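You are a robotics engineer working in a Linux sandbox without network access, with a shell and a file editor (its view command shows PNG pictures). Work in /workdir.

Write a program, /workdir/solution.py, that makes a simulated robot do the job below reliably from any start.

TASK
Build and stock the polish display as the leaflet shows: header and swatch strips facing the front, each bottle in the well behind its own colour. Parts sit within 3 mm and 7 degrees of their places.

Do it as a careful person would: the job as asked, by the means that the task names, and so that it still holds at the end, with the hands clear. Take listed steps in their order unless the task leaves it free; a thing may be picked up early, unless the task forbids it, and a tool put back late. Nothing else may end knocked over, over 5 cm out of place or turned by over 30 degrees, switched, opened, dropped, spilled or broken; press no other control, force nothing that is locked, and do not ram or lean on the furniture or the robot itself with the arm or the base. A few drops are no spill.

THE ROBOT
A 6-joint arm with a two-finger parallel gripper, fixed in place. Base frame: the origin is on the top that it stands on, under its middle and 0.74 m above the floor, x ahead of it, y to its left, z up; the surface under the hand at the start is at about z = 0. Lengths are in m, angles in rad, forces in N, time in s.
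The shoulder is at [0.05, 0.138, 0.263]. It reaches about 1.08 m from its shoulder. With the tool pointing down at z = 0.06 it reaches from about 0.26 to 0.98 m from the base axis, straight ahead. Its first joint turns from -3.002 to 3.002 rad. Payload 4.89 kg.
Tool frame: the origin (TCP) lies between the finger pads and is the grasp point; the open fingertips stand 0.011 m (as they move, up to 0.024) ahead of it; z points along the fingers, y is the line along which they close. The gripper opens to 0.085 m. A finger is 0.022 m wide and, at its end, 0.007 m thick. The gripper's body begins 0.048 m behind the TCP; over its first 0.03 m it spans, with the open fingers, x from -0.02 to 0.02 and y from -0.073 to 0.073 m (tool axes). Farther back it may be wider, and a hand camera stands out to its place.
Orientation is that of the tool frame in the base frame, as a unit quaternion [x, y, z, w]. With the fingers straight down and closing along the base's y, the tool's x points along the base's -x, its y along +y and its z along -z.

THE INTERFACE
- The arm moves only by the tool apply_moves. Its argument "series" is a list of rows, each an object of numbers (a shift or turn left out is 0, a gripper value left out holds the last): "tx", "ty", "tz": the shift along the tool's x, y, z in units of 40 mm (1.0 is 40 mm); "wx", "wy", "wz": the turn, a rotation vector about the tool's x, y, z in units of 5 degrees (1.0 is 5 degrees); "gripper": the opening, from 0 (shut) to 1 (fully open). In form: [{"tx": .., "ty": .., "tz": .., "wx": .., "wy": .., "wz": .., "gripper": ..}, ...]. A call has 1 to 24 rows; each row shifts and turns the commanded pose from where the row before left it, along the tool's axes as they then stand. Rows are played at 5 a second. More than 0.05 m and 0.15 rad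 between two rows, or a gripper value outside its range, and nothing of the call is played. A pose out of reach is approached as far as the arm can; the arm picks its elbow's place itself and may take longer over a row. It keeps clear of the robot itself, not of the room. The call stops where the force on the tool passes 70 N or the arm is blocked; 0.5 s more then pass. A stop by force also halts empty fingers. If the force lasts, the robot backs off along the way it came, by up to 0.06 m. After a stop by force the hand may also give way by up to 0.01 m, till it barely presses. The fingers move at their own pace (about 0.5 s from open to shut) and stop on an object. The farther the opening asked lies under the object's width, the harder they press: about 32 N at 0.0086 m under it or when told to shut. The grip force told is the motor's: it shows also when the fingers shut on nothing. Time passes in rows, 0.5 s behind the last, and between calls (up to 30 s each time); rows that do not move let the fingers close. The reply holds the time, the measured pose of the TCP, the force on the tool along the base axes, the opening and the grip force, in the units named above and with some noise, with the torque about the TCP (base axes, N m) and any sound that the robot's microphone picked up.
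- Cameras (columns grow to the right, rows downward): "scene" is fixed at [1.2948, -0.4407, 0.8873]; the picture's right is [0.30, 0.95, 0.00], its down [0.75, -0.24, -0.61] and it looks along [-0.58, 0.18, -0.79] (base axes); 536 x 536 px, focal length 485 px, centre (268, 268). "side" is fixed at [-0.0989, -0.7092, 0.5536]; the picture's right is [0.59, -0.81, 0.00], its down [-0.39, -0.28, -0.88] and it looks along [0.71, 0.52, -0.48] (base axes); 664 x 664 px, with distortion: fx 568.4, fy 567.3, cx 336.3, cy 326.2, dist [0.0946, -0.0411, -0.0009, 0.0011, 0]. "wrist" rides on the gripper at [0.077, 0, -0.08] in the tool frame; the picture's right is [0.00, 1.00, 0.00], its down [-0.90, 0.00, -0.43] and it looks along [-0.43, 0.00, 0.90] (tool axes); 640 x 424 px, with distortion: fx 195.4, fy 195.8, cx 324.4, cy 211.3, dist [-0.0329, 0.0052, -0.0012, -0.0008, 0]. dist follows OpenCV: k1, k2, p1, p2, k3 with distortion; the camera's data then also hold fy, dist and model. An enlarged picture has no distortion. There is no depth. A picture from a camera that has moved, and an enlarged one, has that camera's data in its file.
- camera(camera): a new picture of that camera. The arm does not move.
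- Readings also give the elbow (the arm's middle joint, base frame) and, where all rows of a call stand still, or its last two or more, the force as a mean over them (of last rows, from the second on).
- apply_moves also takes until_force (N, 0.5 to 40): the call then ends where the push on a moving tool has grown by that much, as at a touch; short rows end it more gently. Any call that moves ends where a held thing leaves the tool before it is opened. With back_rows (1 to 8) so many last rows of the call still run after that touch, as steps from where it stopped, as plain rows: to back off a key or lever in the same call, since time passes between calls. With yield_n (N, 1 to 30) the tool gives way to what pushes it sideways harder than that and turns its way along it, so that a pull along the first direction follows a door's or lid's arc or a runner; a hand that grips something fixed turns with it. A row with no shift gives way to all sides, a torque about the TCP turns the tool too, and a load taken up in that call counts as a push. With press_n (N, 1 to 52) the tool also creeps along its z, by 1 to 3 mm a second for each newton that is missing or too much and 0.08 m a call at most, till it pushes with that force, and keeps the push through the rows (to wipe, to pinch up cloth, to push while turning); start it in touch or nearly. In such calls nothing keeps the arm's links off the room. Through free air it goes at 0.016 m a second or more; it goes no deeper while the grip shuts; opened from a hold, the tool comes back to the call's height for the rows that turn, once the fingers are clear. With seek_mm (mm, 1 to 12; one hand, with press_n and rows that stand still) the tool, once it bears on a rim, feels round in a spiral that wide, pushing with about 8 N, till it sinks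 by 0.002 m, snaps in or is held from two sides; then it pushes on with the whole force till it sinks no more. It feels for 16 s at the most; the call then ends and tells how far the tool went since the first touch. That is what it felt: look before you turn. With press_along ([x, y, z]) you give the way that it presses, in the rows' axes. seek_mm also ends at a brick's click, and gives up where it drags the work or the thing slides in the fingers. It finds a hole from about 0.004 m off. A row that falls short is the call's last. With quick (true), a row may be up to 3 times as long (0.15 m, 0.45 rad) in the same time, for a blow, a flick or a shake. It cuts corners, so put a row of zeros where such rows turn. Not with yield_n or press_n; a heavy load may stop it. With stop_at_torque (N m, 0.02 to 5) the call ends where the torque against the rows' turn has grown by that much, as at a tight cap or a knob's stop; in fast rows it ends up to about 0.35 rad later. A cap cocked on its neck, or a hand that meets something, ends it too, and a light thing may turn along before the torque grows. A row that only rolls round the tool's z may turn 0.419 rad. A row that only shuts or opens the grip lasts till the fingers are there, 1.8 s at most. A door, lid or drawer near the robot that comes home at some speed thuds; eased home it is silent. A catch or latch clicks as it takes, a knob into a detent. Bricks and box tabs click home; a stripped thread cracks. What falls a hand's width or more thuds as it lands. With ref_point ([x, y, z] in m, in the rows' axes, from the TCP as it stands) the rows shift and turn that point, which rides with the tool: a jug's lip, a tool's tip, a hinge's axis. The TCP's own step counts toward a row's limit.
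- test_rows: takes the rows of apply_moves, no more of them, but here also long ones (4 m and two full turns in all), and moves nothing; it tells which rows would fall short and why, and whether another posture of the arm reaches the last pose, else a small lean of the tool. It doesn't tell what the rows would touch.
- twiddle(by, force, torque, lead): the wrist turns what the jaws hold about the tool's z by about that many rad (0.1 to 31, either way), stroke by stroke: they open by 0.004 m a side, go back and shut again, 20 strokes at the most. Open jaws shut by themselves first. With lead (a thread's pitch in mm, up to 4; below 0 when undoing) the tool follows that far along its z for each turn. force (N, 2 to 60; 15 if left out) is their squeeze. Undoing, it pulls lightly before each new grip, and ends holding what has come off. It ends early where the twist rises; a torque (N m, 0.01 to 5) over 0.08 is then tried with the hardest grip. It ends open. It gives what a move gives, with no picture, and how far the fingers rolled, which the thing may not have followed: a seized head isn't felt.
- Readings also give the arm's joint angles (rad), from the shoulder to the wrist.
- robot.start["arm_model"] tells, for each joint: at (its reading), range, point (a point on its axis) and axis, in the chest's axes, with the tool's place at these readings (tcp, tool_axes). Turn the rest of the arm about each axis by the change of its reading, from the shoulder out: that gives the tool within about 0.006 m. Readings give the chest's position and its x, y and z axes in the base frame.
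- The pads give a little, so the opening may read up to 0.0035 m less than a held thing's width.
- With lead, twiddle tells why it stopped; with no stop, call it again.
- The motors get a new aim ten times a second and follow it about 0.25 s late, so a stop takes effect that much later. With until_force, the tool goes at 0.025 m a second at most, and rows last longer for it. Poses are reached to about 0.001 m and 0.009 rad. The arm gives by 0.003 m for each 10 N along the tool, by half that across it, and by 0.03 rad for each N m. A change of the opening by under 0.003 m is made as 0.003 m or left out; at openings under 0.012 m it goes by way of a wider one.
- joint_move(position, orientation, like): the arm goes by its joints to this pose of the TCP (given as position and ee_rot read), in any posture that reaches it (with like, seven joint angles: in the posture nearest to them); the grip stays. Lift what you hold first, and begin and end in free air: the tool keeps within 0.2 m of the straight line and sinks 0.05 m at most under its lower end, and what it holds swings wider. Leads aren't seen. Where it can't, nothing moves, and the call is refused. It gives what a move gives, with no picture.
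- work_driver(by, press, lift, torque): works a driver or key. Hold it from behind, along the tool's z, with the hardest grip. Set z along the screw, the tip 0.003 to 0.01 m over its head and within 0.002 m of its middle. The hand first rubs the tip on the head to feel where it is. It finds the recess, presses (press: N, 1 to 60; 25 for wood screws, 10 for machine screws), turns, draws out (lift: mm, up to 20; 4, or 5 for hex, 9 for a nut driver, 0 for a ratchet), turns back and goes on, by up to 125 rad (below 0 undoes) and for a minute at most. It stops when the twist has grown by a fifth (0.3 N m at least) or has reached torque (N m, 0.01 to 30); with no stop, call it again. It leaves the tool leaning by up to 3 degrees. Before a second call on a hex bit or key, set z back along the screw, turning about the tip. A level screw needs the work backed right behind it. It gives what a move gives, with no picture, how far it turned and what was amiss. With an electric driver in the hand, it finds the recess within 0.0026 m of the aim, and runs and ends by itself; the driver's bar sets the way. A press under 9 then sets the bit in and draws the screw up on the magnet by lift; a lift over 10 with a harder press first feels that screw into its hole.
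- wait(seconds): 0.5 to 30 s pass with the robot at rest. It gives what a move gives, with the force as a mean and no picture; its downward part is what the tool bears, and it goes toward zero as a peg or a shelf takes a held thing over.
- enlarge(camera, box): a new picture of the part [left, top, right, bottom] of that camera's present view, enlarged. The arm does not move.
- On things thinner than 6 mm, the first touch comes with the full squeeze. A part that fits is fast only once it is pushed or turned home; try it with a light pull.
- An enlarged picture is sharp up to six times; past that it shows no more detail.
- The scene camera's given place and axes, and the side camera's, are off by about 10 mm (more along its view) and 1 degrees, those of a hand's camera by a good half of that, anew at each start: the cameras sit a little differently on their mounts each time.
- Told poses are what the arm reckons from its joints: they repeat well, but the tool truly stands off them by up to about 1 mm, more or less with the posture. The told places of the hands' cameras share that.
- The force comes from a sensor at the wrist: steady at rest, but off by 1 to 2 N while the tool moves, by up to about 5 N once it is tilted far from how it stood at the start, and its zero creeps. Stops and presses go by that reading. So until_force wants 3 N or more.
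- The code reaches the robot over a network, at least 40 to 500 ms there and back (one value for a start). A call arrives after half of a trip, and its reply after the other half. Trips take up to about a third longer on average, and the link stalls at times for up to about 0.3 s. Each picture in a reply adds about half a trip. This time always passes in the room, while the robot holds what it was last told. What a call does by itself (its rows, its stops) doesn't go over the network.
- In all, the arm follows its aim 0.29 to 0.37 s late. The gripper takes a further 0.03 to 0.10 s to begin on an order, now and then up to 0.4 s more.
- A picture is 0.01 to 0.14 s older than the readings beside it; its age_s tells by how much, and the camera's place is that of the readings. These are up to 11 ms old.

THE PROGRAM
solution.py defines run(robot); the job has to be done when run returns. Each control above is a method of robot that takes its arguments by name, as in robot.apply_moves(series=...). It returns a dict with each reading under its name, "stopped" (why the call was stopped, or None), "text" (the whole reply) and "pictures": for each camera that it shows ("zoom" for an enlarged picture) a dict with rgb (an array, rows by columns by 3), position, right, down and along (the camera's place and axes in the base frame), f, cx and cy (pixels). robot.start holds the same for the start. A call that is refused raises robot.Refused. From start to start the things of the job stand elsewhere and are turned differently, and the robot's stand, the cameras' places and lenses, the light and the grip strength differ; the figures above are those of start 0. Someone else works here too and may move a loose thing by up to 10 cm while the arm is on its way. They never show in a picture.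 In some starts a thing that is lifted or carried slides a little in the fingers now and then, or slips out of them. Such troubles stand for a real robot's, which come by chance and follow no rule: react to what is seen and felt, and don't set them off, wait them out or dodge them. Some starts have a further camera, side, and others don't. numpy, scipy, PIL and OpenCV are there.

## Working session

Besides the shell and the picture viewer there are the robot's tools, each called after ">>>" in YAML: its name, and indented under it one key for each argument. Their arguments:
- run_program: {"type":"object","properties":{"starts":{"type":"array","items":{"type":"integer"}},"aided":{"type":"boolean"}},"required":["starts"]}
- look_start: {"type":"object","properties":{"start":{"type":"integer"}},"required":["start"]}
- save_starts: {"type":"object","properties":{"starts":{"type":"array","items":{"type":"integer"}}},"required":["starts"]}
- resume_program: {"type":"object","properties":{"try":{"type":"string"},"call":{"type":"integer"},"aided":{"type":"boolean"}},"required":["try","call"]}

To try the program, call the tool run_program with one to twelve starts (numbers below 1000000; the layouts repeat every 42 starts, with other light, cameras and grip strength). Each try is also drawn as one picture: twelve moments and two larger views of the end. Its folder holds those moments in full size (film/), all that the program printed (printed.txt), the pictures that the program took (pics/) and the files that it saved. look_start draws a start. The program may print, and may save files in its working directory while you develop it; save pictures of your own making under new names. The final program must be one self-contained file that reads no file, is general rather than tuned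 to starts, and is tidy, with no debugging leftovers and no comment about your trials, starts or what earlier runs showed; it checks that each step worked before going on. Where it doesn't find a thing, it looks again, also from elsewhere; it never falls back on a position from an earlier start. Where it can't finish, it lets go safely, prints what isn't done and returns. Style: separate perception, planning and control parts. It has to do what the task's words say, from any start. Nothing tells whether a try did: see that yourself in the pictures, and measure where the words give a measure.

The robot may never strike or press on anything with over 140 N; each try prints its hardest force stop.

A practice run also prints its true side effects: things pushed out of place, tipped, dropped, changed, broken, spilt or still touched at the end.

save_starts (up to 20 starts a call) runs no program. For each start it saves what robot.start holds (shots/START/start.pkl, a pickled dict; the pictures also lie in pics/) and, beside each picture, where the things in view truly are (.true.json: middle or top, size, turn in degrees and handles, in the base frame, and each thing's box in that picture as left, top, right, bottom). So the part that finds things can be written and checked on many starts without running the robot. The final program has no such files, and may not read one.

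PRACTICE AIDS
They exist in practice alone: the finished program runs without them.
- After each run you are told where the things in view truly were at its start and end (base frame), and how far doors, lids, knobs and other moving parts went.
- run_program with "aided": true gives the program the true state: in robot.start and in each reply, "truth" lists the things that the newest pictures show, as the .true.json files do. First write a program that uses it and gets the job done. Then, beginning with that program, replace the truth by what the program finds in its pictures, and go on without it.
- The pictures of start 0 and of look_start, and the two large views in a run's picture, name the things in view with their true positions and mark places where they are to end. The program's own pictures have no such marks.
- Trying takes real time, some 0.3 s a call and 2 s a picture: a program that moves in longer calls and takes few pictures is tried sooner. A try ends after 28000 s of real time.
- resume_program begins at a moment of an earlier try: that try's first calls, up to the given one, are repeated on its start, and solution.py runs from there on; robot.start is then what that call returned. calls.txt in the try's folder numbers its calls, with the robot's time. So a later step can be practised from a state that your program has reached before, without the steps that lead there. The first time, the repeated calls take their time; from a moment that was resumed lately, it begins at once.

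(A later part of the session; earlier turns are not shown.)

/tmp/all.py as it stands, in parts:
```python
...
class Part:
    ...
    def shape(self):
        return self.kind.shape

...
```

>>> run_program:
  starts: [1,12,14,17,20,22,33,36]
  aided: true

```text
start 1: the program ran to its end; ended at 535 s after 367 calls; force stops 0; side effects: none; picture: runs/022_start1/film.png
truly, at the start (base frame, m): display base middle [0.573, -0.257, 0.01], turned -1.0 degrees; stepped side middle [0.882, -0.258, 0.061], turned -3.0 degrees; display tier middle [0.941, -0.481, 0.023], turned 12.0 degrees; stepped side middle [0.978, -0.317, 0.061], turned -3.0 degrees; display tier middle [0.924, -0.381, 0.023], turned -3.0 degrees; header panel middle [0.935, -0.209, 0.065], turned -3.0 degrees; red lacquer bottle middle [0.173, -0.24, 0.042], turned 10.0 degrees; pink lacquer bottle middle [0.327, -0.214, 0.042], turned 10.0 degrees; orange lacquer bottle middle [0.287, -0.44, 0.042], turned 10.0 degrees; yellow lacquer bottle middle [0.197, -0.382, 0.042], turned 10.0 degrees; cream swatch strip middle [0.573, -0.41, 0.017], turned 4.0 degrees; purple lacquer bottle middle [0.363, -0.427, 0.042], turned 10.0 degrees; blue lacquer bottle middle [0.274, -0.369, 0.042], turned 10.0 degrees; teal lacquer bottle middle [0.185, -0.311, 0.042], turned 10.0 degrees; green lacquer bottle middle [0.262, -0.298, 0.042], turned 10.0 degrees; silver swatch strip middle [0.578, -0.478, 0.017], turned 4.0 degrees
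truly, at the end (base frame, m): display base middle [0.573, -0.257, 0.01], turned -1.0 degrees; stepped side middle [0.462, -0.228, 0.063], turned 89.0 degrees; display tier middle [0.575, -0.212, 0.097], turned -1.0 degrees; stepped side middle [0.686, -0.231, 0.063], turned 89.0 degrees; display tier middle [0.574, -0.268, 0.062], turned -1.0 degrees; header panel middle [0.935, -0.209, 0.065], turned -3.0 degrees; red lacquer bottle middle [0.173, -0.24, 0.042], turned 10.0 degrees; pink lacquer bottle middle [0.327, -0.214, 0.042], turned 10.0 degrees; orange lacquer bottle middle [0.287, -0.44, 0.042], turned 10.0 degrees; yellow lacquer bottle middle [0.197, -0.382, 0.042], turned 10.0 degrees; cream swatch strip middle [0.572, -0.342, 0.025], turned -1.0 degrees; purple lacquer bottle middle [0.363, -0.427, 0.042], turned 10.0 degrees; blue lacquer bottle middle [0.274, -0.369, 0.042], turned 10.0 degrees; teal lacquer bottle middle [0.185, -0.311, 0.042], turned 10.0 degrees; green lacquer bottle middle [0.262, -0.298, 0.042], turned 10.0 degrees; silver swatch strip middle [0.573, -0.287, 0.074], turned -1.0 degrees
left side: it is not in the fingers
bottom strip: it is not in the fingers
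bottom strip: it was moved
Stopped: strips only
Not done: bottle 1 of the bottom row

start 12: the program ran to its end; ended at 556 s after 316 calls; force stops 0; side effects: none; picture: runs/022_start12/film.png
truly, at the start (base frame, m): display base middle [0.563, -0.276, 0.01], turned 0.0 degrees; stepped side middle [0.827, -0.25, 0.061], turned 0.0 degrees; display tier middle [0.864, -0.48, 0.023], turned 6.0 degrees; stepped side middle [0.928, -0.303, 0.061], turned 0.0 degrees; display tier middle [0.878, -0.37, 0.023], turned 0.0 degrees; header panel middle [0.877, -0.197, 0.065], turned 0.0 degrees; red lacquer bottle middle [0.168, -0.244, 0.042], turned 3.0 degrees; pink lacquer bottle middle [0.324, -0.236, 0.042], turned 3.0 degrees; orange lacquer bottle middle [0.258, -0.456, 0.042], turned 3.0 degrees; yellow lacquer bottle middle [0.176, -0.388, 0.042], turned 3.0 degrees; cream swatch strip middle [0.59, -0.409, 0.017], turned 0.0 degrees; purple lacquer bottle middle [0.336, -0.451, 0.042], turned 3.0 degrees; blue lacquer bottle middle [0.254, -0.384, 0.042], turned 3.0 degrees; teal lacquer bottle middle [0.172, -0.316, 0.042], turned 3.0 degrees; green lacquer bottle middle [0.25, -0.312, 0.042], turned 3.0 degrees; silver swatch strip middle [0.59, -0.477, 0.017], turned 0.0 degrees
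truly, at the end (base frame, m): display base middle [0.563, -0.276, 0.01], turned 1.0 degrees; stepped side middle [0.451, -0.25, 0.063], turned 91.0 degrees; display tier middle [0.564, -0.23, 0.097], turned 0.0 degrees; stepped side middle [0.675, -0.248, 0.063], turned 90.0 degrees; display tier middle [0.564, -0.286, 0.062], turned 0.0 degrees; header panel middle [0.877, -0.197, 0.065], turned 0.0 degrees; red lacquer bottle middle [0.168, -0.244, 0.042], turned 3.0 degrees; pink lacquer bottle middle [0.324, -0.236, 0.042], turned 3.0 degrees; orange lacquer bottle middle [0.258, -0.456, 0.042], turned 3.0 degrees; yellow lacquer bottle middle [0.176, -0.388, 0.042], turned 3.0 degrees; cream swatch strip middle [0.565, -0.361, 0.025], turned 1.0 degrees; purple lacquer bottle middle [0.336, -0.451, 0.042], turned 3.0 degrees; blue lacquer bottle middle [0.254, -0.384, 0.042], turned 3.0 degrees; teal lacquer bottle middle [0.172, -0.316, 0.042], turned 3.0 degrees; green lacquer bottle middle [0.25, -0.312, 0.042], turned 3.0 degrees; silver swatch strip middle [0.565, -0.305, 0.074], turned 0.0 degrees
middle strip: it is not in the fingers
Stopped: strips only
Not done: bottle 1 of the bottom row

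start 14: the program ran to its end; ended at 833 s after 513 calls; force stops 0; side effects: none; picture: runs/022_start14/film.png
truly, at the start (base frame, m): display base middle [0.664, -0.213, 0.01], turned -6.0 degrees; stepped side middle [0.931, -0.22, 0.061], turned 6.0 degrees; display tier middle [1.002, -0.417, 0.023], turned 6.0 degrees; stepped side middle [1.036, -0.262, 0.061], turned 6.0 degrees; display tier middle [0.993, -0.334, 0.023], turned 6.0 degrees; header panel middle [0.976, -0.162, 0.065], turned 6.0 degrees; red lacquer bottle middle [0.294, -0.183, 0.042], turned -5.0 degrees; pink lacquer bottle middle [0.45, -0.195, 0.042], turned -5.0 degrees; orange lacquer bottle middle [0.355, -0.404, 0.042], turned -5.0 degrees; yellow lacquer bottle middle [0.283, -0.326, 0.042], turned -5.0 degrees; cream swatch strip middle [0.684, -0.361, 0.017], turned -1.0 degrees; purple lacquer bottle middle [0.432, -0.41, 0.042], turned -5.0 degrees; blue lacquer bottle middle [0.36, -0.332, 0.042], turned -5.0 degrees; teal lacquer bottle middle [0.288, -0.254, 0.042], turned -5.0 degrees; green lacquer bottle middle [0.366, -0.26, 0.042], turned -5.0 degrees; silver swatch strip middle [0.683, -0.429, 0.017], turned -1.0 degrees
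truly, at the end (base frame, m): display base middle [0.664, -0.213, 0.01], turned -6.0 degrees; stepped side middle [0.556, -0.173, 0.063], turned 84.0 degrees; display tier middle [0.67, -0.167, 0.097], turned -6.0 degrees; stepped side middle [0.779, -0.196, 0.063], turned 84.0 degrees; display tier middle [0.664, -0.223, 0.062], turned -6.0 degrees; header panel middle [0.976, -0.162, 0.065], turned 6.0 degrees; red lacquer bottle middle [0.294, -0.183, 0.042], turned -5.0 degrees; pink lacquer bottle middle [0.45, -0.195, 0.042], turned -5.0 degrees; orange lacquer bottle middle [0.355, -0.404, 0.042], turned -5.0 degrees; yellow lacquer bottle middle [0.283, -0.326, 0.042], turned -5.0 degrees; cream swatch strip middle [0.659, -0.292, 0.022], turned -6.0 degrees; purple lacquer bottle middle [0.432, -0.41, 0.042], turned -5.0 degrees; blue lacquer bottle middle [0.36, -0.332, 0.042], turned -5.0 degrees; teal lacquer bottle middle [0.288, -0.254, 0.042], turned -5.0 degrees; green lacquer bottle middle [0.366, -0.26, 0.042], turned -5.0 degrees; silver swatch strip middle [0.662, -0.242, 0.074], turned -6.0 degrees
bottom strip: it is not in the fingers
bottom strip: it is not in the fingers
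bottom strip: there is no way to take it
bottom strip: there is no way to take it
bottom strip: there is no way to take it
bottom strip: there is no way to take it
bottom strip: there is no way to take it
bottom strip: there is no way to take it
bottom strip: there is no way to take it
bottom strip: there is no way to take it
Stopped: strict
Not done: bottom strip

start 17: the program ran to its end; ended at 613 s after 436 calls; force stops 0; side effects: none; picture: runs/022_start17/film.png
truly, at the start (base frame, m): display base middle [0.502, 0.149, 0.01], turned 47.0 degrees; stepped side middle [0.732, 0.371, 0.061], turned 45.0 degrees; display tier middle [0.91, 0.262, 0.023], turned 45.0 degrees; stepped side middle [0.84, 0.404, 0.061], turned 45.0 degrees; display tier middle [0.852, 0.321, 0.023], turned 45.0 degrees; header panel middle [0.73, 0.444, 0.065], turned 45.0 degrees; red lacquer bottle middle [0.219, -0.119, 0.042], turned 43.0 degrees; pink lacquer bottle middle [0.333, -0.013, 0.042], turned 43.0 degrees; orange lacquer bottle middle [0.424, -0.224, 0.042], turned 43.0 degrees; yellow lacquer bottle middle [0.317, -0.224, 0.042], turned 43.0 degrees; cream swatch strip middle [0.645, 0.079, 0.017], turned 46.0 degrees; purple lacquer bottle middle [0.481, -0.171, 0.042], turned 43.0 degrees; blue lacquer bottle middle [0.375, -0.171, 0.042], turned 43.0 degrees; teal lacquer bottle middle [0.268, -0.172, 0.042], turned 43.0 degrees; green lacquer bottle middle [0.325, -0.118, 0.042], turned 43.0 degrees; silver swatch strip middle [0.694, 0.032, 0.017], turned 46.0 degrees
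truly, at the end (base frame, m): display base middle [0.502, 0.149, 0.01], turned 47.0 degrees; stepped side middle [0.405, 0.086, 0.063], turned 137.0 degrees; display tier middle [0.469, 0.18, 0.097], turned 47.0 degrees; stepped side middle [0.558, 0.25, 0.063], turned 137.0 degrees; display tier middle [0.51, 0.143, 0.062], turned 47.0 degrees; header panel middle [0.73, 0.444, 0.065], turned 45.0 degrees; red lacquer bottle middle [0.219, -0.119, 0.042], turned 43.0 degrees; pink lacquer bottle middle [0.333, -0.013, 0.042], turned 43.0 degrees; orange lacquer bottle middle [0.424, -0.224, 0.042], turned 43.0 degrees; yellow lacquer bottle middle [0.317, -0.224, 0.042], turned 43.0 degrees; cream swatch strip middle [0.624, 0.099, 0.002], turned 46.0 degrees; purple lacquer bottle middle [0.481, -0.171, 0.042], turned 43.0 degrees; blue lacquer bottle middle [0.375, -0.171, 0.042], turned 43.0 degrees; teal lacquer bottle middle [0.268, -0.172, 0.042], turned 43.0 degrees; green lacquer bottle middle [0.325, -0.118, 0.042], turned 43.0 degrees; silver swatch strip middle [0.523, 0.129, 0.074], turned 47.0 degrees
bottom strip: it is not in the fingers
bottom strip: it was moved
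bottom strip: it was moved
bottom strip: it was moved
bottom strip: it was moved
bottom strip: it was moved
bottom strip: it was moved
bottom strip: it was moved
bottom strip: it was moved
bottom strip: it was moved
bottom strip: it was moved
bottom strip: it is not in the fingers
Stopped: strict
Not done: bottom strip

start 20: the program ran to its end; ended at 2705 s after 1820 calls; force stops 1, the hardest at 88 N; side effects: pd strip silver on the floor; picture: runs/022_start20/film.png
truly, at the start (base frame, m): display base middle [0.58, -0.228, 0.01], turned 0.0 degrees; stepped side middle [0.871, -0.204, 0.061], turned -1.0 degrees; display tier middle [0.918, -0.408, 0.023], turned -1.0 degrees; stepped side middle [0.97, -0.258, 0.061], turned -1.0 degrees; display tier middle [0.867, -0.321, 0.023], turned 177.0 degrees; header panel middle [0.922, -0.152, 0.065], turned -1.0 degrees; red lacquer bottle middle [0.211, -0.166, 0.042], turned -1.0 degrees; pink lacquer bottle middle [0.367, -0.168, 0.042], turned -1.0 degrees; orange lacquer bottle middle [0.286, -0.383, 0.042], turned -1.0 degrees; yellow lacquer bottle middle [0.209, -0.31, 0.042], turned -1.0 degrees; cream swatch strip middle [0.59, -0.359, 0.017], turned 0.0 degrees; purple lacquer bottle middle [0.364, -0.384, 0.042], turned -1.0 degrees; blue lacquer bottle middle [0.287, -0.311, 0.042], turned -1.0 degrees; teal lacquer bottle middle [0.21, -0.238, 0.042], turned -1.0 degrees; green lacquer bottle middle [0.288, -0.239, 0.042], turned -1.0 degrees; silver swatch strip middle [0.59, -0.427, 0.017], turned 0.0 degrees
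truly, at the end (base frame, m): display base middle [0.58, -0.229, 0.01], turned 0.0 degrees; stepped side middle [0.468, -0.204, 0.07], turned 90.0 degrees; display tier middle [0.581, -0.187, 0.103], turned 2.0 degrees; stepped side middle [0.692, -0.201, 0.063], turned 90.0 degrees; display tier middle [0.58, -0.316, 0.03], turned 0.0 degrees; header panel middle [0.922, -0.152, 0.065], turned -1.0 degrees; red lacquer bottle middle [0.211, -0.166, 0.042], turned -1.0 degrees; pink lacquer bottle middle [0.367, -0.168, 0.042], turned -1.0 degrees; orange lacquer bottle middle [0.286, -0.383, 0.042], turned -1.0 degrees; yellow lacquer bottle middle [0.209, -0.31, 0.042], turned -1.0 degrees; cream swatch strip middle [0.58, -0.305, 0.023], turned 0.0 degrees; purple lacquer bottle middle [0.364, -0.384, 0.042], turned -1.0 degrees; blue lacquer bottle middle [0.287, -0.311, 0.042], turned -1.0 degrees; teal lacquer bottle middle [0.21, -0.238, 0.042], turned -1.0 degrees; green lacquer bottle middle [0.288, -0.239, 0.042], turned -1.0 degrees; silver swatch strip middle [0.624, -0.972, -0.738], turned 65.0 degrees
middle tier: it was moved
middle tier: it is not in the fingers
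bottom strip: it is not in the fingers
bottom strip: there is no way to take it
bottom strip: it was moved
bottom strip: there is no way to take it
bottom strip: there is no way to take it
bottom strip: there is no way to take it
middle strip: it is not in the fingers
middle strip: it was moved
middle strip: it is not in the fingers
middle strip: there is no way to take it
bottom strip: there is no way to take it
bottom strip: there is no way to take it
bottom strip: there is no way to take it
bottom strip: there is no way to take it
Stopped: strict
Not done: bottom strip

start 22: the program ran to its end; ended at 65 s after 48 calls; force stops 0; side effects: none; picture: runs/022_start22/film.png
truly, at the start (base frame, m): display base middle [0.62, -0.241, 0.01], turned 2.0 degrees; stepped side middle [0.85, -0.25, 0.061], turned 1.0 degrees; display tier middle [0.827, -0.479, 0.023], turned 16.0 degrees; stepped side middle [0.951, -0.301, 0.061], turned 1.0 degrees; display tier middle [0.903, -0.369, 0.023], turned 1.0 degrees; header panel middle [0.899, -0.196, 0.065], turned 1.0 degrees; red lacquer bottle middle [0.205, -0.23, 0.042], turned 4.0 degrees; pink lacquer bottle middle [0.36, -0.217, 0.042], turned 4.0 degrees; orange lacquer bottle middle [0.299, -0.439, 0.042], turned 4.0 degrees; yellow lacquer bottle middle [0.216, -0.373, 0.042], turned 4.0 degrees; cream swatch strip middle [0.595, -0.394, 0.017], turned -6.0 degrees; purple lacquer bottle middle [0.377, -0.433, 0.042], turned 4.0 degrees; blue lacquer bottle middle [0.294, -0.367, 0.042], turned 4.0 degrees; teal lacquer bottle middle [0.21, -0.301, 0.042], turned 4.0 degrees; green lacquer bottle middle [0.288, -0.295, 0.042], turned 4.0 degrees; silver swatch strip middle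 [0.588, -0.461, 0.017], turned -6.0 degrees
truly, at the end (base frame, m): display base middle [0.62, -0.241, 0.01], turned 2.0 degrees; stepped side middle [0.85, -0.25, 0.061], turned 1.0 degrees; display tier middle [0.827, -0.479, 0.023], turned 16.0 degrees; stepped side middle [0.951, -0.301, 0.061], turned 1.0 degrees; display tier middle [0.903, -0.369, 0.023], turned 1.0 degrees; header panel middle [0.899, -0.196, 0.065], turned 1.0 degrees; red lacquer bottle middle [0.205, -0.23, 0.042], turned 4.0 degrees; pink lacquer bottle middle [0.36, -0.217, 0.042], turned 4.0 degrees; orange lacquer bottle middle [0.299, -0.439, 0.042], turned 4.0 degrees; yellow lacquer bottle middle [0.216, -0.373, 0.042], turned 4.0 degrees; cream swatch strip middle [0.595, -0.394, 0.017], turned -6.0 degrees; purple lacquer bottle middle [0.377, -0.433, 0.042], turned 4.0 degrees; blue lacquer bottle middle [0.294, -0.367, 0.042], turned 4.0 degrees; teal lacquer bottle middle [0.21, -0.301, 0.042], turned 4.0 degrees; green lacquer bottle middle [0.288, -0.295, 0.042], turned 4.0 degrees; silver swatch strip middle [0.588, -0.461, 0.017], turned -6.0 degrees
Stopped: the base was not found
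Not done: left side

start 33: the program ran to its end; ended at 672 s after 458 calls; force stops 0; side effects: none; picture: runs/022_start33/film.png
truly, at the start (base frame, m): display base middle [0.691, -0.271, 0.01], turned -180.0 degrees; stepped side middle [0.929, -0.268, 0.061], turned -2.0 degrees; display tier middle [0.97, -0.473, 0.023], turned -2.0 degrees; stepped side middle [1.026, -0.325, 0.061], turned -2.0 degrees; display tier middle [0.974, -0.39, 0.023], turned -2.0 degrees; header panel middle [0.981, -0.217, 0.065], turned -2.0 degrees; red lacquer bottle middle [0.224, -0.225, 0.042], turned 2.0 degrees; pink lacquer bottle middle [0.391, -0.228, 0.042], turned 162.0 degrees; orange lacquer bottle middle [0.308, -0.439, 0.042], turned 2.0 degrees; yellow lacquer bottle middle [0.228, -0.369, 0.042], turned 2.0 degrees; cream swatch strip middle [0.64, -0.408, 0.017], turned 1.0 degrees; purple lacquer bottle middle [0.386, -0.437, 0.042], turned 2.0 degrees; blue lacquer bottle middle [0.306, -0.367, 0.042], turned 2.0 degrees; teal lacquer bottle middle [0.226, -0.297, 0.042], turned 2.0 degrees; green lacquer bottle middle [0.304, -0.295, 0.042], turned 2.0 degrees; silver swatch strip middle [0.642, -0.476, 0.017], turned 1.0 degrees
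truly, at the end (base frame, m): display base middle [0.691, -0.271, 0.01], turned -180.0 degrees; stepped side middle [0.803, -0.298, 0.063], turned -90.0 degrees; display tier middle [0.691, -0.317, 0.097], turned -180.0 degrees; stepped side middle [0.579, -0.299, 0.063], turned -90.0 degrees; display tier middle [0.69, -0.261, 0.062], turned -180.0 degrees; header panel middle [0.981, -0.217, 0.065], turned -2.0 degrees; red lacquer bottle middle [0.224, -0.225, 0.042], turned 2.0 degrees; pink lacquer bottle middle [0.391, -0.228, 0.042], turned 162.0 degrees; orange lacquer bottle middle [0.308, -0.439, 0.042], turned 2.0 degrees; yellow lacquer bottle middle [0.228, -0.369, 0.042], turned 2.0 degrees; cream swatch strip middle [0.69, -0.185, 0.025], turned -180.0 degrees; purple lacquer bottle middle [0.386, -0.437, 0.042], turned 2.0 degrees; blue lacquer bottle middle [0.306, -0.367, 0.042], turned 2.0 degrees; teal lacquer bottle middle [0.226, -0.297, 0.042], turned 2.0 degrees; green lacquer bottle middle [0.304, -0.295, 0.042], turned 2.0 degrees; silver swatch strip middle [0.69, -0.241, 0.074], turned -180.0 degrees
middle strip: it is not in the fingers
middle strip: the fingers met something beside it
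middle strip: it was moved
middle strip: it was moved
top strip: it is not in the fingers
top strip: it is not in the fingers
top strip: it was moved
Stopped: strips only
Not done: bottle 1 of the bottom row

start 36: the program ran to its end; ended at 780 s after 509 calls; force stops 0; side effects: none; picture: runs/022_start36/film.png
truly, at the start (base frame, m): display base middle [0.581, -0.252, 0.01], turned 9.0 degrees; stepped side middle [0.843, -0.255, 0.061], turned -4.0 degrees; display tier middle [0.88, -0.46, 0.023], turned -4.0 degrees; stepped side middle [0.94, -0.314, 0.061], turned -4.0 degrees; display tier middle [0.885, -0.378, 0.023], turned -4.0 degrees; header panel middle [0.897, -0.205, 0.065], turned -4.0 degrees; red lacquer bottle middle [0.164, -0.232, 0.042], turned -2.0 degrees; pink lacquer bottle middle [0.32, -0.239, 0.042], turned -2.0 degrees; orange lacquer bottle middle [0.233, -0.451, 0.042], turned -2.0 degrees; yellow lacquer bottle middle [0.158, -0.376, 0.042], turned -2.0 degrees; cream swatch strip middle [0.605, -0.407, 0.017], turned -1.0 degrees; purple lacquer bottle middle [0.311, -0.454, 0.042], turned -2.0 degrees; blue lacquer bottle middle [0.236, -0.379, 0.042], turned -2.0 degrees; teal lacquer bottle middle [0.161, -0.304, 0.042], turned -2.0 degrees; green lacquer bottle middle [0.239, -0.307, 0.042], turned -2.0 degrees; silver swatch strip middle [0.604, -0.475, 0.017], turned -1.0 degrees
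truly, at the end (base frame, m): display base middle [0.581, -0.252, 0.01], turned 9.0 degrees; stepped side middle [0.466, -0.243, 0.063], turned 99.0 degrees; display tier middle [0.574, -0.207, 0.097], turned 9.0 degrees; stepped side middle [0.687, -0.206, 0.063], turned 99.0 degrees; display tier middle [0.583, -0.262, 0.062], turned 9.0 degrees; header panel middle [0.897, -0.205, 0.065], turned -4.0 degrees; red lacquer bottle middle [0.164, -0.232, 0.042], turned -2.0 degrees; pink lacquer bottle middle [0.32, -0.239, 0.042], turned -2.0 degrees; orange lacquer bottle middle [0.233, -0.451, 0.042], turned -2.0 degrees; yellow lacquer bottle middle [0.158, -0.376, 0.042], turned -2.0 degrees; cream swatch strip middle [0.595, -0.336, 0.025], turned 10.0 degrees; purple lacquer bottle middle [0.311, -0.454, 0.042], turned -2.0 degrees; blue lacquer bottle middle [0.236, -0.379, 0.042], turned -2.0 degrees; teal lacquer bottle middle [0.161, -0.304, 0.042], turned -2.0 degrees; green lacquer bottle middle [0.239, -0.307, 0.042], turned -2.0 degrees; silver swatch strip middle [0.586, -0.282, 0.074], turned 9.0 degrees
top tier: it was moved
top strip: it was moved
top strip: it is not in the fingers
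top strip: it was moved
Stopped: strips only
Not done: bottle 1 of the bottom row
```

```bash
cd /workdir; cat runs/022_start22/log.txt | cut -c1-150; cat runs/022_start22/calls.txt | cut -c1-140 | head -50; ls runs/022_start22/pics
```

```text
  61 #12 STOPPED the base was not found
  65 #12 END ['left side', 'right side', 'middle tier', 'top tier', 'bottom strip', 'middle strip', 'top strip', 'bottle 1 of the bottom row', 'bottle
1 1.6 s apply_moves
2 2.9 s wait
3 3.1 s enlarge
4 4.9 s test_rows
5 10.6 s apply_moves
6 12.0 s apply_moves
7 13.2 s wait
8 13.5 s enlarge
9 13.9 s enlarge
10 15.4 s test_rows
11 16.8 s apply_moves
12 18.1 s wait
13 18.3 s enlarge
14 18.7 s test_rows
15 21.1 s apply_moves
16 22.4 s wait
17 22.6 s enlarge
18 23.3 s test_rows
19 25.9 s apply_moves
20 27.2 s wait
21 27.4 s enlarge
22 27.8 s test_rows
23 31.2 s apply_moves
24 32.5 s wait
25 32.7 s enlarge
26 33.4 s test_rows
27 36.1 s apply_moves
28 37.3 s wait
29 37.5 s enlarge
30 38.0 s test_rows
31 42.6 s apply_moves
32 43.8 s wait
33 44.1 s enlarge
34 44.5 s test_rows
35 47.1 s apply_moves
36 48.3 s wait
37 48.6 s enlarge
38 49.0 s test_rows
39 54.6 s apply_moves
40 55.7 s apply_moves
41 56.9 s wait
42 57.1 s enlarge
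43 57.5 s test_rows
44 60.2 s apply_moves
45 61.4 s wait
46 61.6 s enlarge
47 64.1 s apply_moves
48 65.3 s wait
000_scene.json
000_scene.png
000_side.json
000_side.png
000_wrist.json
000_wrist.png
003_zoom.json
003_zoom.png
009_zoom.json
009_zoom.png
010_zoom.json
010_zoom.png
015_zoom.json
015_zoom.png
020_zoom.json
020_zoom.png
024_zoom.json
024_zoom.png
030_zoom.json
030_zoom.png
034_zoom.json
034_zoom.png
040_zoom.json
040_zoom.png
045_zoom.json
045_zoom.png
051_zoom.json
051_zoom.png
056_zoom.json
056_zoom.png
```

```bash
cd /workdir && for s in 20; do echo "=== $s"; awk '/HOOK/{print} /pick (bottom|middle|top) strip/{g=1} g&&/LOST/{f=1} f' runs/022_start$s/log.txt | grep -vE "display \(|play |truth [a-z]|print|zone|study" | cut -c1-165 | head -64; done
```

```text
=== 20
 120 #28 HOOK drop strip 1 where 1
 435 #99   LOST at (580.4 -314.0 69.7 | 0.4 0.3 -0.1) 0.0 stopped in row 11: the held thing left the tool; the commanded pose is now the measured one
 438 #99 SETBACK bottom strip it is not in the fingers (576.6 -313.5 160.3 | 0.2 -9.8 179.9) 0.0161
 442 #99     TRUTH tilt cream swatch strip [0.58, -0.303, 0.022] 0.0 90
 449 #101   below (3.0 0.7 5.5 | -0.1 -0.0 -16.5) True 0.53
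 449 #101   seated (3.0 0.7 5.5 | -0.1 -0.0 -16.5) 0.53 [ 6.12  7.21 16.54]
 449 #101 SETBACK bottom strip there is no way to take it (512.0 -82.5 122.9 | -0.2 -7.3 -179.9) 0.0161
 466 #103   below (2.8 4.9 5.7 | -0.3 -0.2 2.1) True 0.52
 466 #103   seated (2.8 4.9 5.7 | -0.3 -0.2 2.1) 0.52 [6.15 7.73 2.14]
 466 #103 pick bottom strip (583.4 -308.7 18.4 | 0.2 -0.1 2.1) grasp (4.3 -0.0 39.3 | 180.0 -10.0 180.0) 0.0
 480 #104   confirm strip (2.3 1.1 -0.0 | 0.3 0.0 -0.0) 0.24
 480 #104 SETBACK bottom strip it was moved (587.3 -311.2 92.7 | -179.2 -9.7 177.9) 0.0161
 493 #106   below (-0.2 0.4 6.4 | -0.1 -0.1 -14.7) True 0.54
 493 #106   seated (-0.2 0.4 6.4 | -0.1 -0.1 -14.7) 0.54 [ 7.09  7.04 14.72]
 493 #106 SETBACK bottom strip there is no way to take it (646.0 -84.5 124.2 | -180.0 -6.4 179.9) 0.0161
 510 #108   below (-0.3 1.5 5.8 | -0.1 -0.1 -17.2) True 0.56
 510 #108   seated (-0.3 1.5 5.8 | -0.1 -0.1 -17.2) 0.56 [ 6.56  7.41 17.22]
 510 #108 SETBACK bottom strip there is no way to take it (646.1 -84.6 124.4 | -180.0 -6.4 179.9) 0.0161
 527 #110   below (-1.9 1.5 5.7 | -0.1 -0.1 -17.3) True 0.56
 527 #110   seated (-1.9 1.5 5.7 | -0.1 -0.1 -17.3) 0.56 [ 6.53  7.6  17.32]
 527 #110 SETBACK bottom strip there is no way to take it (646.0 -84.6 124.6 | 180.0 -6.3 180.0) 0.0161
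 527 #110 pick middle strip (589.6 -428.3 4.2 | -0.0 0.1 -1.8) grasp (-4.3 0.0 39.3 | 0.0 -10.0 180.0) 0.0
 543 #111   confirm strip (0.5 0.1 0.0 | 0.0 0.0 -0.1) 0.86
 552 #114   in hand 3 (-0.9 0.0 0.0 | 0.3 0.1 0.2) 0.65
 560 #114   LOST at (589.7 -412.8 34.4 | 0.3 0.3 -2.0) 0.0 None
 563 #114 SETBACK middle strip it is not in the fingers (586.0 -411.4 123.0 | 0.4 -10.0 177.8) 0.0161
 568 #114     TRUTH tilt silver swatch strip [0.591, -0.434, 0.012] 2.0 90
 576 #116   below (5.4 -8.4 31.0 | -0.1 0.1 1.6) False 0.41
 591 #118   confirm strip (1.8 -2.6 0.2 | 0.0 0.0 -1.2) 0.37
 591 #118   confirm strip (2.1 -2.2 0.1 | -0.1 0.0 -0.6) 0.19
 611 #122   found again strip (490.3 -304.0 22.0 | 90.3 0.6 90.0) 0.65 None [-0.77 -0.81 -0.94]
 621 #126   found again strip (500.4 -437.7 12.0 | 91.6 -0.2 90.0) 0.64 None [-0.66 -0.64 -0.6 ]
 621 #126   seated (-81.4 -179.4 -50.0 | 91.1 -0.3 89.9) 0.41 [-47.98 226.35 120.75]
 621 #126 pick middle strip (500.4 -437.7 12.0 | 91.6 -0.2 90.0) grasp (0.0 23.0 107.0 | 90.0 45.0 180.0) 0.0
 634 #127   confirm fallen strip (0.2 -0.0 -0.0 | 0.0 -0.2 0.0) 0.74
 644 #130   in hand 3 (-0.6 0.9 0.3 | 0.1 -0.0 0.1) 0.57
 656 #134   in hand 3 (-0.1 -1.2 0.3 | -0.1 0.2 -0.2) 0.67
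 664 #134   down (0.4 -0.4 0.1 | 0.1 -0.1 -0.5) [ 0.3  0.8 10.7] [-0.15, 0.08, 0.01] 
 679 #134     TRUTH elsewhere silver swatch strip [0.58, -0.271, 0.15] -90.0 90
 684 #136   plank (579.6 -258.0 61.1 | 0.4 0.1 3.4)
 684 #136 pick middle strip (592.9 -264.3 150.9 | -89.0 -86.6 89.5) grasp (8.5 -0.0 40.0 | 180.0 -20.0 180.0) 0.0
 697 #137   confirm strip (-0.0 0.8 0.0 | 0.0 -0.0 -0.1) 0.17
 697 #137 SETBACK middle strip it was moved (519.5 -265.7 159.9 | 171.5 69.7 170.5) 0.0156
 710 #139   below (-2.1 1.8 7.7 | 0.0 -0.1 -5.7) True 0.51
 710 #139   seated (-2.7 0.9 6.9 | -0.0 -0.1 -5.7) 0.51 [7.32 7.71 5.66]
 710 #139 pick middle strip (577.5 -256.2 68.8 | 0.4 -0.1 -5.7) grasp (-4.3 0.0 39.3 | 0.0 -10.0 180.0) 0.0
 723 #139     TRUTH elsewhere silver swatch strip [0.569, -0.287, 0.149] -112.0 97
 723 #139     TRUTH tilt silver swatch strip [0.569, -0.287, 0.149] -112.0 97
 723 #140   confirm strip (-2.7 -2.4 0.0 | -0.1 0.0 0.0) 0.6
 729 #140   LOST at (574.8 -258.1 68.5 | 0.1 -0.1 -5.5) 0.0 None
 732 #140 SETBACK middle strip it is not in the fingers (570.2 -254.1 158.5 | 1.1 -9.9 174.3) 0.0161
 736 #140     TRUTH elsewhere silver swatch strip [0.624, -0.972, -0.738] 65.0 90
 736 #140     TRUTH tilt silver swatch strip [0.624, -0.972, -0.738] 65.0 90
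 742 #142   below (-0.0 0.0 0.0 | -0.0 0.0 -0.0) False 0.0
 756 #144   below (0.0 0.0 -0.0 | -0.0 0.0 0.0) False 0.0
 768 #146   confirm strip (1.0 1.8 -0.0 | 0.2 0.0 0.8) 0.28
 768 #146   confirm strip (-0.2 -1.6 -0.1 | 0.4 -0.0 0.0) 0.13
 845 #160   found again strip (589.4 -391.6 6.2 | -0.0 0.1 32.5) 0.51 [-1.27 -1.42 -1.84] [-0.95 -1.12 -1.71]
1130 #205   found again strip (446.6 -205.6 7.5 | 91.2 -1.8 -26.9) 0.47 [-0.43 -0.44 -0.45] [-0.66 -0.64 -0.6 ]
1130 #205   seated (-133.2 52.5 -54.5 | 90.7 -1.9 -27.0) 0.0 [-50.57 158.49  93.41]
1130 #205 SETBACK middle strip there is no way to take it (224.2 -289.2 134.1 | 99.6 5.1 -180.0) 0.0161
1142 #207   confirm fallen strip (0.2 0.1 -0.1 | 0.0 -0.2 -0.9) 0.44
1142 #207   confirm strip (2.8 -3.5 -0.0 | -0.5 0.0 0.1) 0.11
1466 #264   found again fallen strip (490.2 -304.6 22.4 | 90.3 -2.7 90.0) 0.6 None [-0.77 -0.81 -0.94]
```

```bash
cd /workdir && grep -E "SETBACK|pick|found again" runs/022_start20/log.txt | tail -14 | cut -c1-170; grep -n "88\|force" runs/022_start20/printed.txt | head -3; for s in 1 14 17 33 36; do echo "=== $s"; awk '/HOOK/{print} /pick (bottom|middle|top) strip/{g=1} g&&/LOST|SETBACK/{f=1} f' runs/022_start$s/log.txt | grep -vE "display \(|play |truth [a-z]|print|zone|study|seated|elsewhere|down|END" | cut -c1-125 | head -$((s==33?34:17)); done
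```

```text
 732 #140 SETBACK middle strip it is not in the fingers (570.2 -254.1 158.5 | 1.1 -9.9 174.3) 0.0161
 845 #160   found again strip (589.4 -391.6 6.2 | -0.0 0.1 32.5) 0.51 [-1.27 -1.42 -1.84] [-0.95 -1.12 -1.71]
1130 #205   found again strip (446.6 -205.6 7.5 | 91.2 -1.8 -26.9) 0.47 [-0.43 -0.44 -0.45] [-0.66 -0.64 -0.6 ]
1130 #205 SETBACK middle strip there is no way to take it (224.2 -289.2 134.1 | 99.6 5.1 -180.0) 0.0161
1466 #264   found again fallen strip (490.2 -304.6 22.4 | 90.3 -2.7 90.0) 0.6 None [-0.77 -0.81 -0.94]
1586 #288 pick top strip (589.4 -391.6 6.2 | -0.0 0.1 32.5) grasp (-4.3 0.0 39.3 | 0.0 -10.0 180.0) 0.0
1682 #306   found again fallen strip (490.0 -304.6 22.2 | 90.3 -1.3 90.0) 0.51 None [-0.77 -0.81 -0.94]
1795 #332 SETBACK bottom strip there is no way to take it (661.5 -163.4 120.0 | -179.9 -6.3 -179.2) 0.0151
1963 #362   found again fallen strip (491.1 -246.4 22.2 | 81.8 1.5 90.0) 0.59 None [-0.77 -0.81 -0.94]
2007 #374 SETBACK bottom strip there is no way to take it (637.5 -259.3 137.8 | -80.2 5.8 -179.8) 0.0161
2037 #380   found again fallen strip (491.0 -247.2 22.3 | 82.0 -1.8 90.1) 0.61 None [-0.77 -0.81 -0.94]
2115 #398 SETBACK bottom strip there is no way to take it (669.0 -165.3 129.7 | -179.9 -6.0 -179.5) 0.0127
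2148 #404   found again fallen strip (669.1 -272.2 22.1 | -98.1 0.8 89.9) 0.59 None [-0.77 -0.81 -0.94]
2228 #422 SETBACK bottom strip there is no way to take it (658.7 -580.9 123.7 | 180.0 -7.2 -179.8) 0.0164
=== 1
 114 #28 HOOK drop strip 0 where 0
 349 #83   LOST at (572.8 -425.5 33.8 | 4.1 0.0 3.9) 0.0 None
 352 #83 SETBACK bottom strip it is not in the fingers (569.4 -428.2 123.0 | 3.5 -9.8 -175.9) 0.0158
 363 #85   below (5.8 3.1 18.4 | -0.4 -0.2 -3.8) True 0.49
 363 #85 pick bottom strip (578.9 -406.7 22.7 | 4.0 -0.1 0.2) grasp (-4.3 0.0 39.3 | 0.0 -10.0 180.0) 0.0
 373 #86   confirm strip (2.4 -0.9 -0.0 | -0.2 -0.0 0.0) 0.35
 373 #86 SETBACK bottom strip it was moved (574.8 -407.3 97.2 | 3.9 -10.2 -179.8) 0.0158
 384 #88   below (-0.0 0.0 0.0 | 0.0 0.0 -0.0) False 0.0
 396 #90   confirm strip (-1.7 -1.3 -0.2 | -0.3 0.0 -1.0) 0.31
 415 #94   found again strip (573.2 -425.4 10.0 | 4.0 -0.0 0.1) 0.72 [-0.77 -0.84 -1.  ] [-0.71 -0.77 -0.91]
 415 #94 pick bottom strip (573.2 -425.4 10.0 | 4.0 -0.0 0.1) grasp (-4.3 0.0 39.3 | 0.0 -10.0 180.0) 0.0
 423 #95   confirm strip (0.1 0.0 0.0 | -0.0 0.0 0.1) 0.89
 432 #98   in hand 3 (-0.0 -0.1 -0.2 | 0.0 0.0 0.3) 0.69
 439 #102   in hand 3 (0.1 -0.3 0.1 | 0.1 0.1 -0.1) 0.82
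 452 #106 pick middle strip (577.6 -476.7 3.7 | 3.5 0.0 -0.5) grasp (-4.3 0.0 39.3 | 0.0 -10.0 180.0) 0.0
 461 #107   confirm strip (0.1 -0.1 0.0 | -0.0 0.0 0.0) 0.89
 470 #110   in hand 3 (-0.1 -0.3 -0.1 | 0.1 0.0 0.2) 0.67
=== 14
 130 #28 HOOK drop strip 0 where 2
 360 #80   LOST at (655.8 -291.2 43.4 | -6.1 -0.0 0.1) 0.0 None
 364 #80 SETBACK bottom strip it is not in the fingers (650.6 -290.4 132.4 | -6.1 -10.1 -179.8) 0.0161
 368 #80     TRUTH tilt cream swatch strip [0.653, -0.305, 0.022] -6.0 90
 375 #82   below (2.2 0.4 14.9 | 0.0 -0.1 3.0) False 0.44
 388 #84   confirm strip (0.5 1.8 -0.0 | -0.1 0.0 -0.1) 0.08
 409 #88   found again strip (744.0 -314.9 22.6 | -96.0 2.7 90.0) 0.72 None [-0.8  -0.85 -0.98]
 409 #88 pick bottom strip (744.0 -314.9 22.6 | -96.0 2.7 90.0) grasp (0.0 23.0 107.0 | 90.0 45.0 180.0) 180.0
 417 #89   confirm fallen strip (-0.5 0.0 1.0 | 0.0 0.0 -0.3) 0.76
 426 #89     TRUTH tilt cream swatch strip [0.654, -0.307, 0.052] -6.0 89
 426 #92   in hand 3 (0.1 -0.1 -1.3 | 0.6 0.1 0.4) 0.69
 431 #92   LOST at (744.7 -316.0 175.6 | -95.9 1.8 90.0) 0.0 stopped in row 5: the held thing left the tool; the commanded po
 434 #92 SETBACK bottom strip it is not in the fingers (637.1 -305.6 250.0 | -8.6 -44.6 -176.4) 0.0341
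 439 #92     TRUTH tilt cream swatch strip [0.659, -0.292, 0.022] -6.0 90
 444 #94   below (-5.9 -0.9 -3.1 | -0.0 -1.9 1.5) False 0.34
 455 #96   confirm fallen strip (-0.6 0.0 1.0 | -0.0 -0.0 -0.1) 0.18
 477 #100   found again fallen strip (570.6 -282.2 22.8 | 83.8 -0.1 90.2) 0.65 None [-0.8  -0.85 -0.98]
=== 17
  97 #27 HOOK drop strip 0 where 1
 281 #79   LOST at (635.8 88.8 34.0 | 45.6 -0.1 0.1) 0.0 None
 283 #79 SETBACK bottom strip it is not in the fingers (631.4 85.1 123.4 | 45.6 -10.1 -179.9) 0.016
 288 #79     TRUTH tilt cream swatch strip [0.624, 0.099, 0.002] 46.0 90
 294 #81   below (-0.8 2.8 6.4 | 0.0 -0.0 0.8) True 0.6
 294 #81 pick bottom strip (642.9 80.6 10.9 | 45.8 -0.2 0.6) grasp (-4.3 0.0 39.3 | 0.0 -10.0 180.0) 0.0
 303 #82   confirm strip (-1.7 -0.8 -0.1 | 0.0 -0.0 -0.4) 0.37
 303 #82 SETBACK bottom strip it was moved (640.7 77.8 85.0 | 45.7 -9.9 -179.3) 0.016
 314 #84   below (1.0 -0.1 0.3 | 0.1 0.1 -2.2) True 0.55
 314 #84 pick bottom strip (643.7 81.3 11.2 | 45.9 -0.1 -1.6) grasp (-4.3 0.0 39.3 | 0.0 -10.0 180.0) 0.0
 323 #85   confirm strip (-1.3 -0.7 0.0 | -0.1 -0.0 -0.2) 0.38
 323 #85 SETBACK bottom strip it was moved (639.7 80.3 84.7 | 46.3 -10.3 178.6) 0.016
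 333 #87   below (-0.4 -0.1 0.3 | 0.0 0.0 -0.1) True 0.53
 333 #87 pick bottom strip (643.5 81.0 11.5 | 45.9 -0.1 -1.6) grasp (-4.3 0.0 39.3 | 0.0 -10.0 180.0) 0.0
 342 #88   confirm strip (-0.9 -0.6 0.0 | -0.4 -0.0 -0.2) 0.4
 342 #88 SETBACK bottom strip it was moved (639.7 79.3 85.7 | 46.1 -10.0 178.5) 0.016
 352 #90   below (-0.3 -0.2 -0.1 | 0.0 -0.0 -0.0) True 0.53
=== 33
 107 #28 HOOK drop strip 2 where 1
 362 #89   LOST at (641.5 -476.8 34.6 | 1.6 -0.2 1.1) 0.0 stopped in row 4: the held thing left the tool; the commanded pose 
 364 #89 SETBACK middle strip it is not in the fingers (637.6 -477.7 123.1 | 1.4 -10.1 -179.0) 0.016
 369 #89     TRUTH tilt silver swatch strip [0.641, -0.472, 0.016] 1.0 31
 376 #91   below (-0.6 1.3 0.5 | 0.2 0.1 -26.0) True 0.49
 376 #91 pick middle strip (641.2 -475.2 5.0 | 1.6 -0.1 -24.9) grasp (-4.3 0.0 39.3 | 0.0 -10.0 180.0) 0.0
 385 #92   confirm strip (-0.7 -0.2 -0.0 | -0.2 -0.0 0.0) 0.71
 387 #92   touch (2.6 1.2 -14.1 | -0.2 0.0 -0.1)
 389 #92 SETBACK middle strip the fingers met something beside it (635.0 -441.8 75.7 | 6.0 -9.1 154.6) 0.016
 400 #94   below (7.5 9.8 21.3 | 0.1 -0.3 -2.9) True 0.5
 400 #94 pick middle strip (648.2 -457.2 20.2 | 1.9 -0.3 -27.8) grasp (-4.3 0.0 39.3 | 0.0 -10.0 180.0) 0.0
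 408 #95   confirm strip (1.6 -2.4 -0.0 | -0.4 -0.0 0.0) 0.33
 408 #95 SETBACK middle strip it was moved (642.1 -423.0 86.6 | 6.4 -9.4 152.0) 0.016
 419 #97   below (-0.1 -0.6 -1.7 | -0.2 0.4 0.2) True 0.47
 419 #97 pick middle strip (648.1 -458.5 19.0 | 1.5 -0.0 -27.7) grasp (-4.3 0.0 39.3 | 0.0 -10.0 180.0) 0.0
 427 #98   confirm strip (1.4 -2.0 -0.0 | -0.0 -0.0 0.0) 0.34
 427 #98 SETBACK middle strip it was moved (642.9 -424.8 85.1 | 6.4 -9.1 152.2) 0.016
 439 #100   below (7.1 -3.9 23.8 | 0.4 -1.8 -0.8) False 0.28
 449 #102   confirm strip (-0.5 -2.5 -0.0 | -0.1 0.0 -1.2) 0.26
 470 #106   found again strip (641.1 -476.6 4.4 | 1.5 -0.0 -25.6) 0.59 [-0.29 -0.25 -0.21] [-0.59 -0.57 -0.52]
 470 #106 pick middle strip (641.1 -476.6 4.4 | 1.5 -0.0 -25.6) grasp (-4.3 0.0 39.3 | 0.0 -10.0 180.0) 0.0
 477 #107   confirm strip (-0.3 0.4 -0.0 | -0.0 -0.0 -0.0) 0.7
 484 #107     TRUTH tilt silver swatch strip [0.641, -0.459, 0.042] 1.0 26
 484 #110   in hand 3 (0.2 -0.5 -0.1 | -0.1 0.0 -0.2) 0.69
 496 #114   in hand 3 (-0.7 0.5 -0.1 | 0.1 0.0 0.1) 0.63
 508 #118 pick top strip (640.9 -442.1 4.4 | 1.4 -0.1 0.6) grasp (-4.3 0.0 39.3 | 0.0 -10.0 180.0) 0.0
 520 #119   confirm strip (-2.0 1.1 -0.0 | -0.0 0.0 -0.0) 0.64
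 527 #119   LOST at (638.8 -441.2 34.3 | 1.5 -0.1 0.6) 0.0 stopped in row 4: the held thing left the tool; the commanded pose
 529 #119 SETBACK top strip it is not in the fingers (634.2 -441.7 123.2 | 1.4 -10.1 -179.4) 0.016
 540 #121   below (2.3 0.4 2.9 | -0.3 -0.0 9.0) True 0.6
 540 #121 pick top strip (641.2 -440.7 7.3 | 1.1 -0.2 9.6) grasp (-4.3 0.0 39.3 | 0.0 -10.0 180.0) 0.0
 550 #122   confirm strip (-0.0 -0.6 -0.0 | 0.1 0.0 0.0) 0.55
 558 #125   in hand 3 (-0.4 -0.5 -2.7 | -0.1 0.1 -0.1) 0.7
 563 #125   LOST at (640.8 -459.7 34.6 | 1.0 -0.0 9.7) 0.0 None
=== 36
 167 #38 HOOK drop strip 2 where 0
 479 #123 SETBACK top strip it was moved (601.0 -440.1 77.9 | -0.6 -9.9 -179.5) 0.0161
 492 #125   below (6.4 5.7 11.5 | 0.8 -0.1 2.1) False 0.39
 505 #127   confirm strip (1.4 -3.3 -0.1 | 0.8 -0.0 -0.1) 0.29
 528 #131   found again strip (605.4 -441.4 4.2 | 0.1 -0.0 27.8) 0.56 [-1.06 -1.2  -1.64] [-0.89 -1.06 -1.65]
 528 #131 pick top strip (605.4 -441.4 4.2 | 0.1 -0.0 27.8) grasp (-4.3 0.0 39.3 | 0.0 -10.0 180.0) 0.0
 536 #132   confirm strip (-0.2 -0.1 -0.0 | 0.1 -0.0 0.2) 0.8
 544 #135   in hand 3 (0.2 -0.4 -0.1 | 0.3 -0.1 0.1) 0.55
 552 #135   LOST at (607.3 -469.5 30.0 | 0.4 -0.2 28.4) 0.0 None
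 555 #135 SETBACK top strip it is not in the fingers (603.0 -488.2 114.4 | -4.5 -8.7 -151.3) 0.0161
 567 #137   below (0.0 0.0 0.0 | 0.0 0.0 -0.0) False 0.0
 583 #139   confirm strip (1.0 -0.9 -0.0 | -4.5 -0.0 0.1) 0.28
 601 #143   found again strip (517.1 -483.6 11.4 | 87.1 0.5 90.0) 0.59 None [-0.89 -1.06 -1.65]
 601 #143 pick top strip (517.1 -483.6 11.4 | 87.1 0.5 90.0) grasp (0.0 23.0 107.0 | 90.0 45.0 180.0) 180.0
 612 #144   confirm fallen strip (0.2 -0.0 -0.4 | 0.0 0.1 0.5) 0.56
 621 #147   in hand 3 (-0.5 0.6 -0.9 | 0.5 0.2 -0.6) 0.51
 633 #151   in hand 3 (-0.1 -1.1 -0.9 | -0.0 0.2 0.4) 0.47
```

```bash
cd /workdir && python - <<'EOF'
import cv2,numpy as np,glob
f=['003','009','010','015']
ims=[cv2.imread(f'runs/022_start22/pics/{k}_zoom.png') for k in f]
ims=[cv2.resize(i,None,fx=420/i.shape[0],fy=420/i.shape[0]) for i in ims]
cv2.imwrite('/tmp/m.png',np.hstack(ims))
print([i.shape for i in ims])
EOF
```

```text
[(420, 420, 3), (420, 637, 3), (420, 420, 3), (420, 637, 3)]
```

View /tmp/m.png

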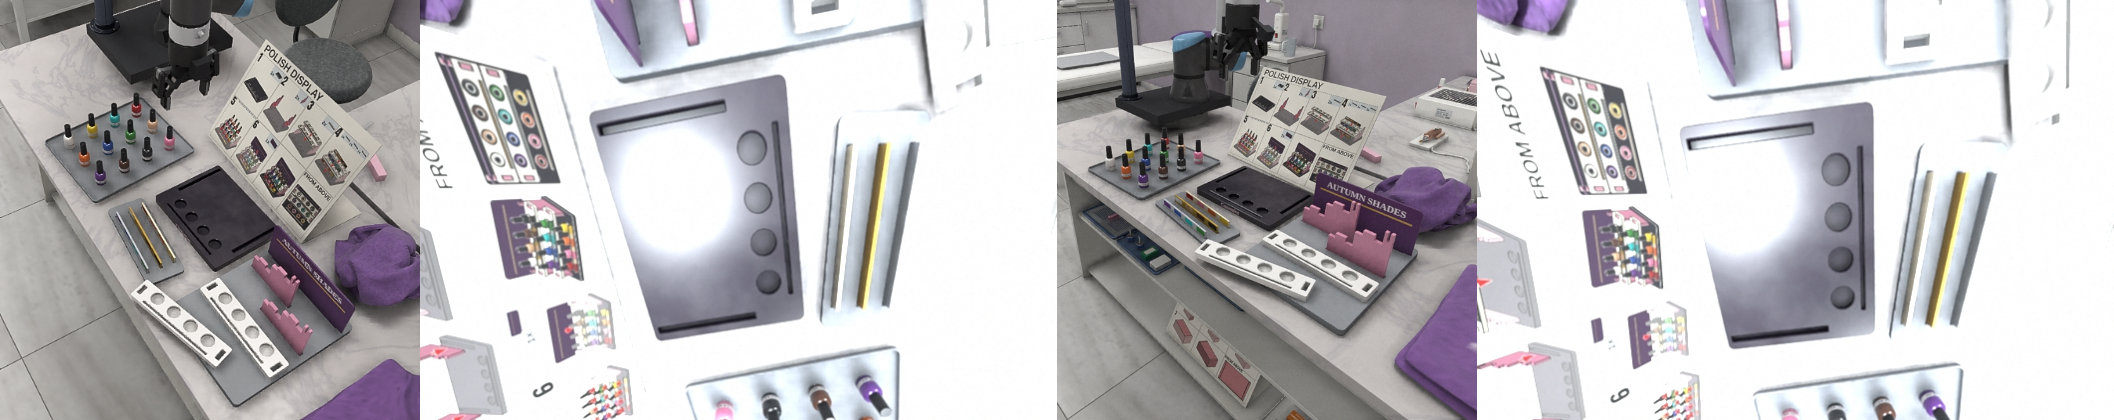

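```bash
cd /workdir && python - <<'EOF'
import cv2,numpy as np,glob,pickle,json,os
ims=[cv2.imread('runs/022_start22/pics/000_wrist.png')]+[cv2.imread(f'runs/022_start22/pics/{k}_zoom.png') for k in ('020','024','030','034','040','045','051')]
ims=[cv2.resize(i,(480,318)) for i in ims]
cv2.imwrite('/tmp/m.png',np.vstack([np.hstack(ims[:4]),np.hstack(ims[4:])]))
print(json.load(open('runs/022_start22/pics/009_zoom.json')))
seen=set()
for d in sorted(glob.glob('runs/0[12]*'),key=lambda d:int(d.split('start')[1])):
    s=d.split('start')[1]
    fs=sorted(glob.glob(d+'/pics/*zoom.png'))
    if s in seen or len(fs)<10: continue
    seen.add(s)
    w=[cv2.imread(f) for f in fs[:12]];w=[i for i in w if i.shape[:2]==(424,640)]
    st=cv2.imread(d+'/pics/000_wrist.png')
    print(s,'start %d/%.2f'%(np.median(st),(st.min(2)>245).mean()),' '.join('%d/%.2f'%(np.median(i),(i.min(2)>245).mean()) for i in w[:6]))
for f in sorted(glob.glob('/workdir/shots/*/start.pkl'),key=lambda f:int(f.split('/')[-2])):
    s=pickle.load(open(f,'rb'));i=s['pictures']['wrist']['rgb'];print(f.split('/')[-2],'%d/%.2f'%(np.median(i),(i.min(2)>245).mean()),end=' | ')
EOF
```

```text
{'position': [0.6445, -0.2751, 0.4095], 'right': [-0.1201, -0.9928, 0.002], 'down': [-0.8948, 0.1091, 0.4328], 'along': [-0.43, 0.0502, -0.9014], 'f': 310.1, 'cx': 321.5, 'cy': 348.3, 'age_s': 0.033}
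0 start 151/0.01 
1 start 142/0.00 
2 start 116/0.00 
4 start 155/0.00 
5 start 153/0.00 
6 start 129/0.00 
7 start 112/0.00 
8 start 144/0.00 
9 start 166/0.00 
10 start 139/0.00 
11 start 135/0.00 
12 start 138/0.00 
13 start 145/0.00 
14 start 155/0.00 
16 start 144/0.00 
17 start 123/0.00 
18 start 156/0.00 
20 start 136/0.00 
21 start 148/0.00 
22 start 254/0.61 
25 start 145/0.00 
29 start 137/0.00 
30 start 141/0.00 
32 start 169/0.00 
33 start 145/0.00 
36 start 176/0.00 
0 151/0.01 | 1 142/0.00 | 2 116/0.00 | 4 155/0.00 | 5 153/0.00 | 6 129/0.00 | 7 112/0.00 | 8 144/0.00 | 9 166/0.00 | 10 139/0.00 | 11 135/0.00 | 12 138/0.00 | 13 145/0.00 | 14 155/0.00 | 15 139/0.01 | 16 144/0.00 | 17 123/0.00 | 18 156/0.00 | 19 125/0.00 | 20 136/0.00 | 21 148/0.00 | 22 254/0.61 | 23 144/0.00 | 24 164/0.01 | 25 145/0.00 | 26 132/0.00 | 27 141/0.00 | 28 141/0.00 | 29 137/0.00 | 30 141/0.00 | 31 141/0.00 | 32 169/0.00 | 33 145/0.00 | 34 139/0.00 | 35 144/0.00 | 36 176/0.00 | 37 140/0.00 | 38 156/0.00 | 39 134/0.00 | 42 136/0.00 | 45 138/0.00 | 51 155/0.00 | 59 132/0.00 | 84 129/0.00 | 87 150/0.00 | 
```

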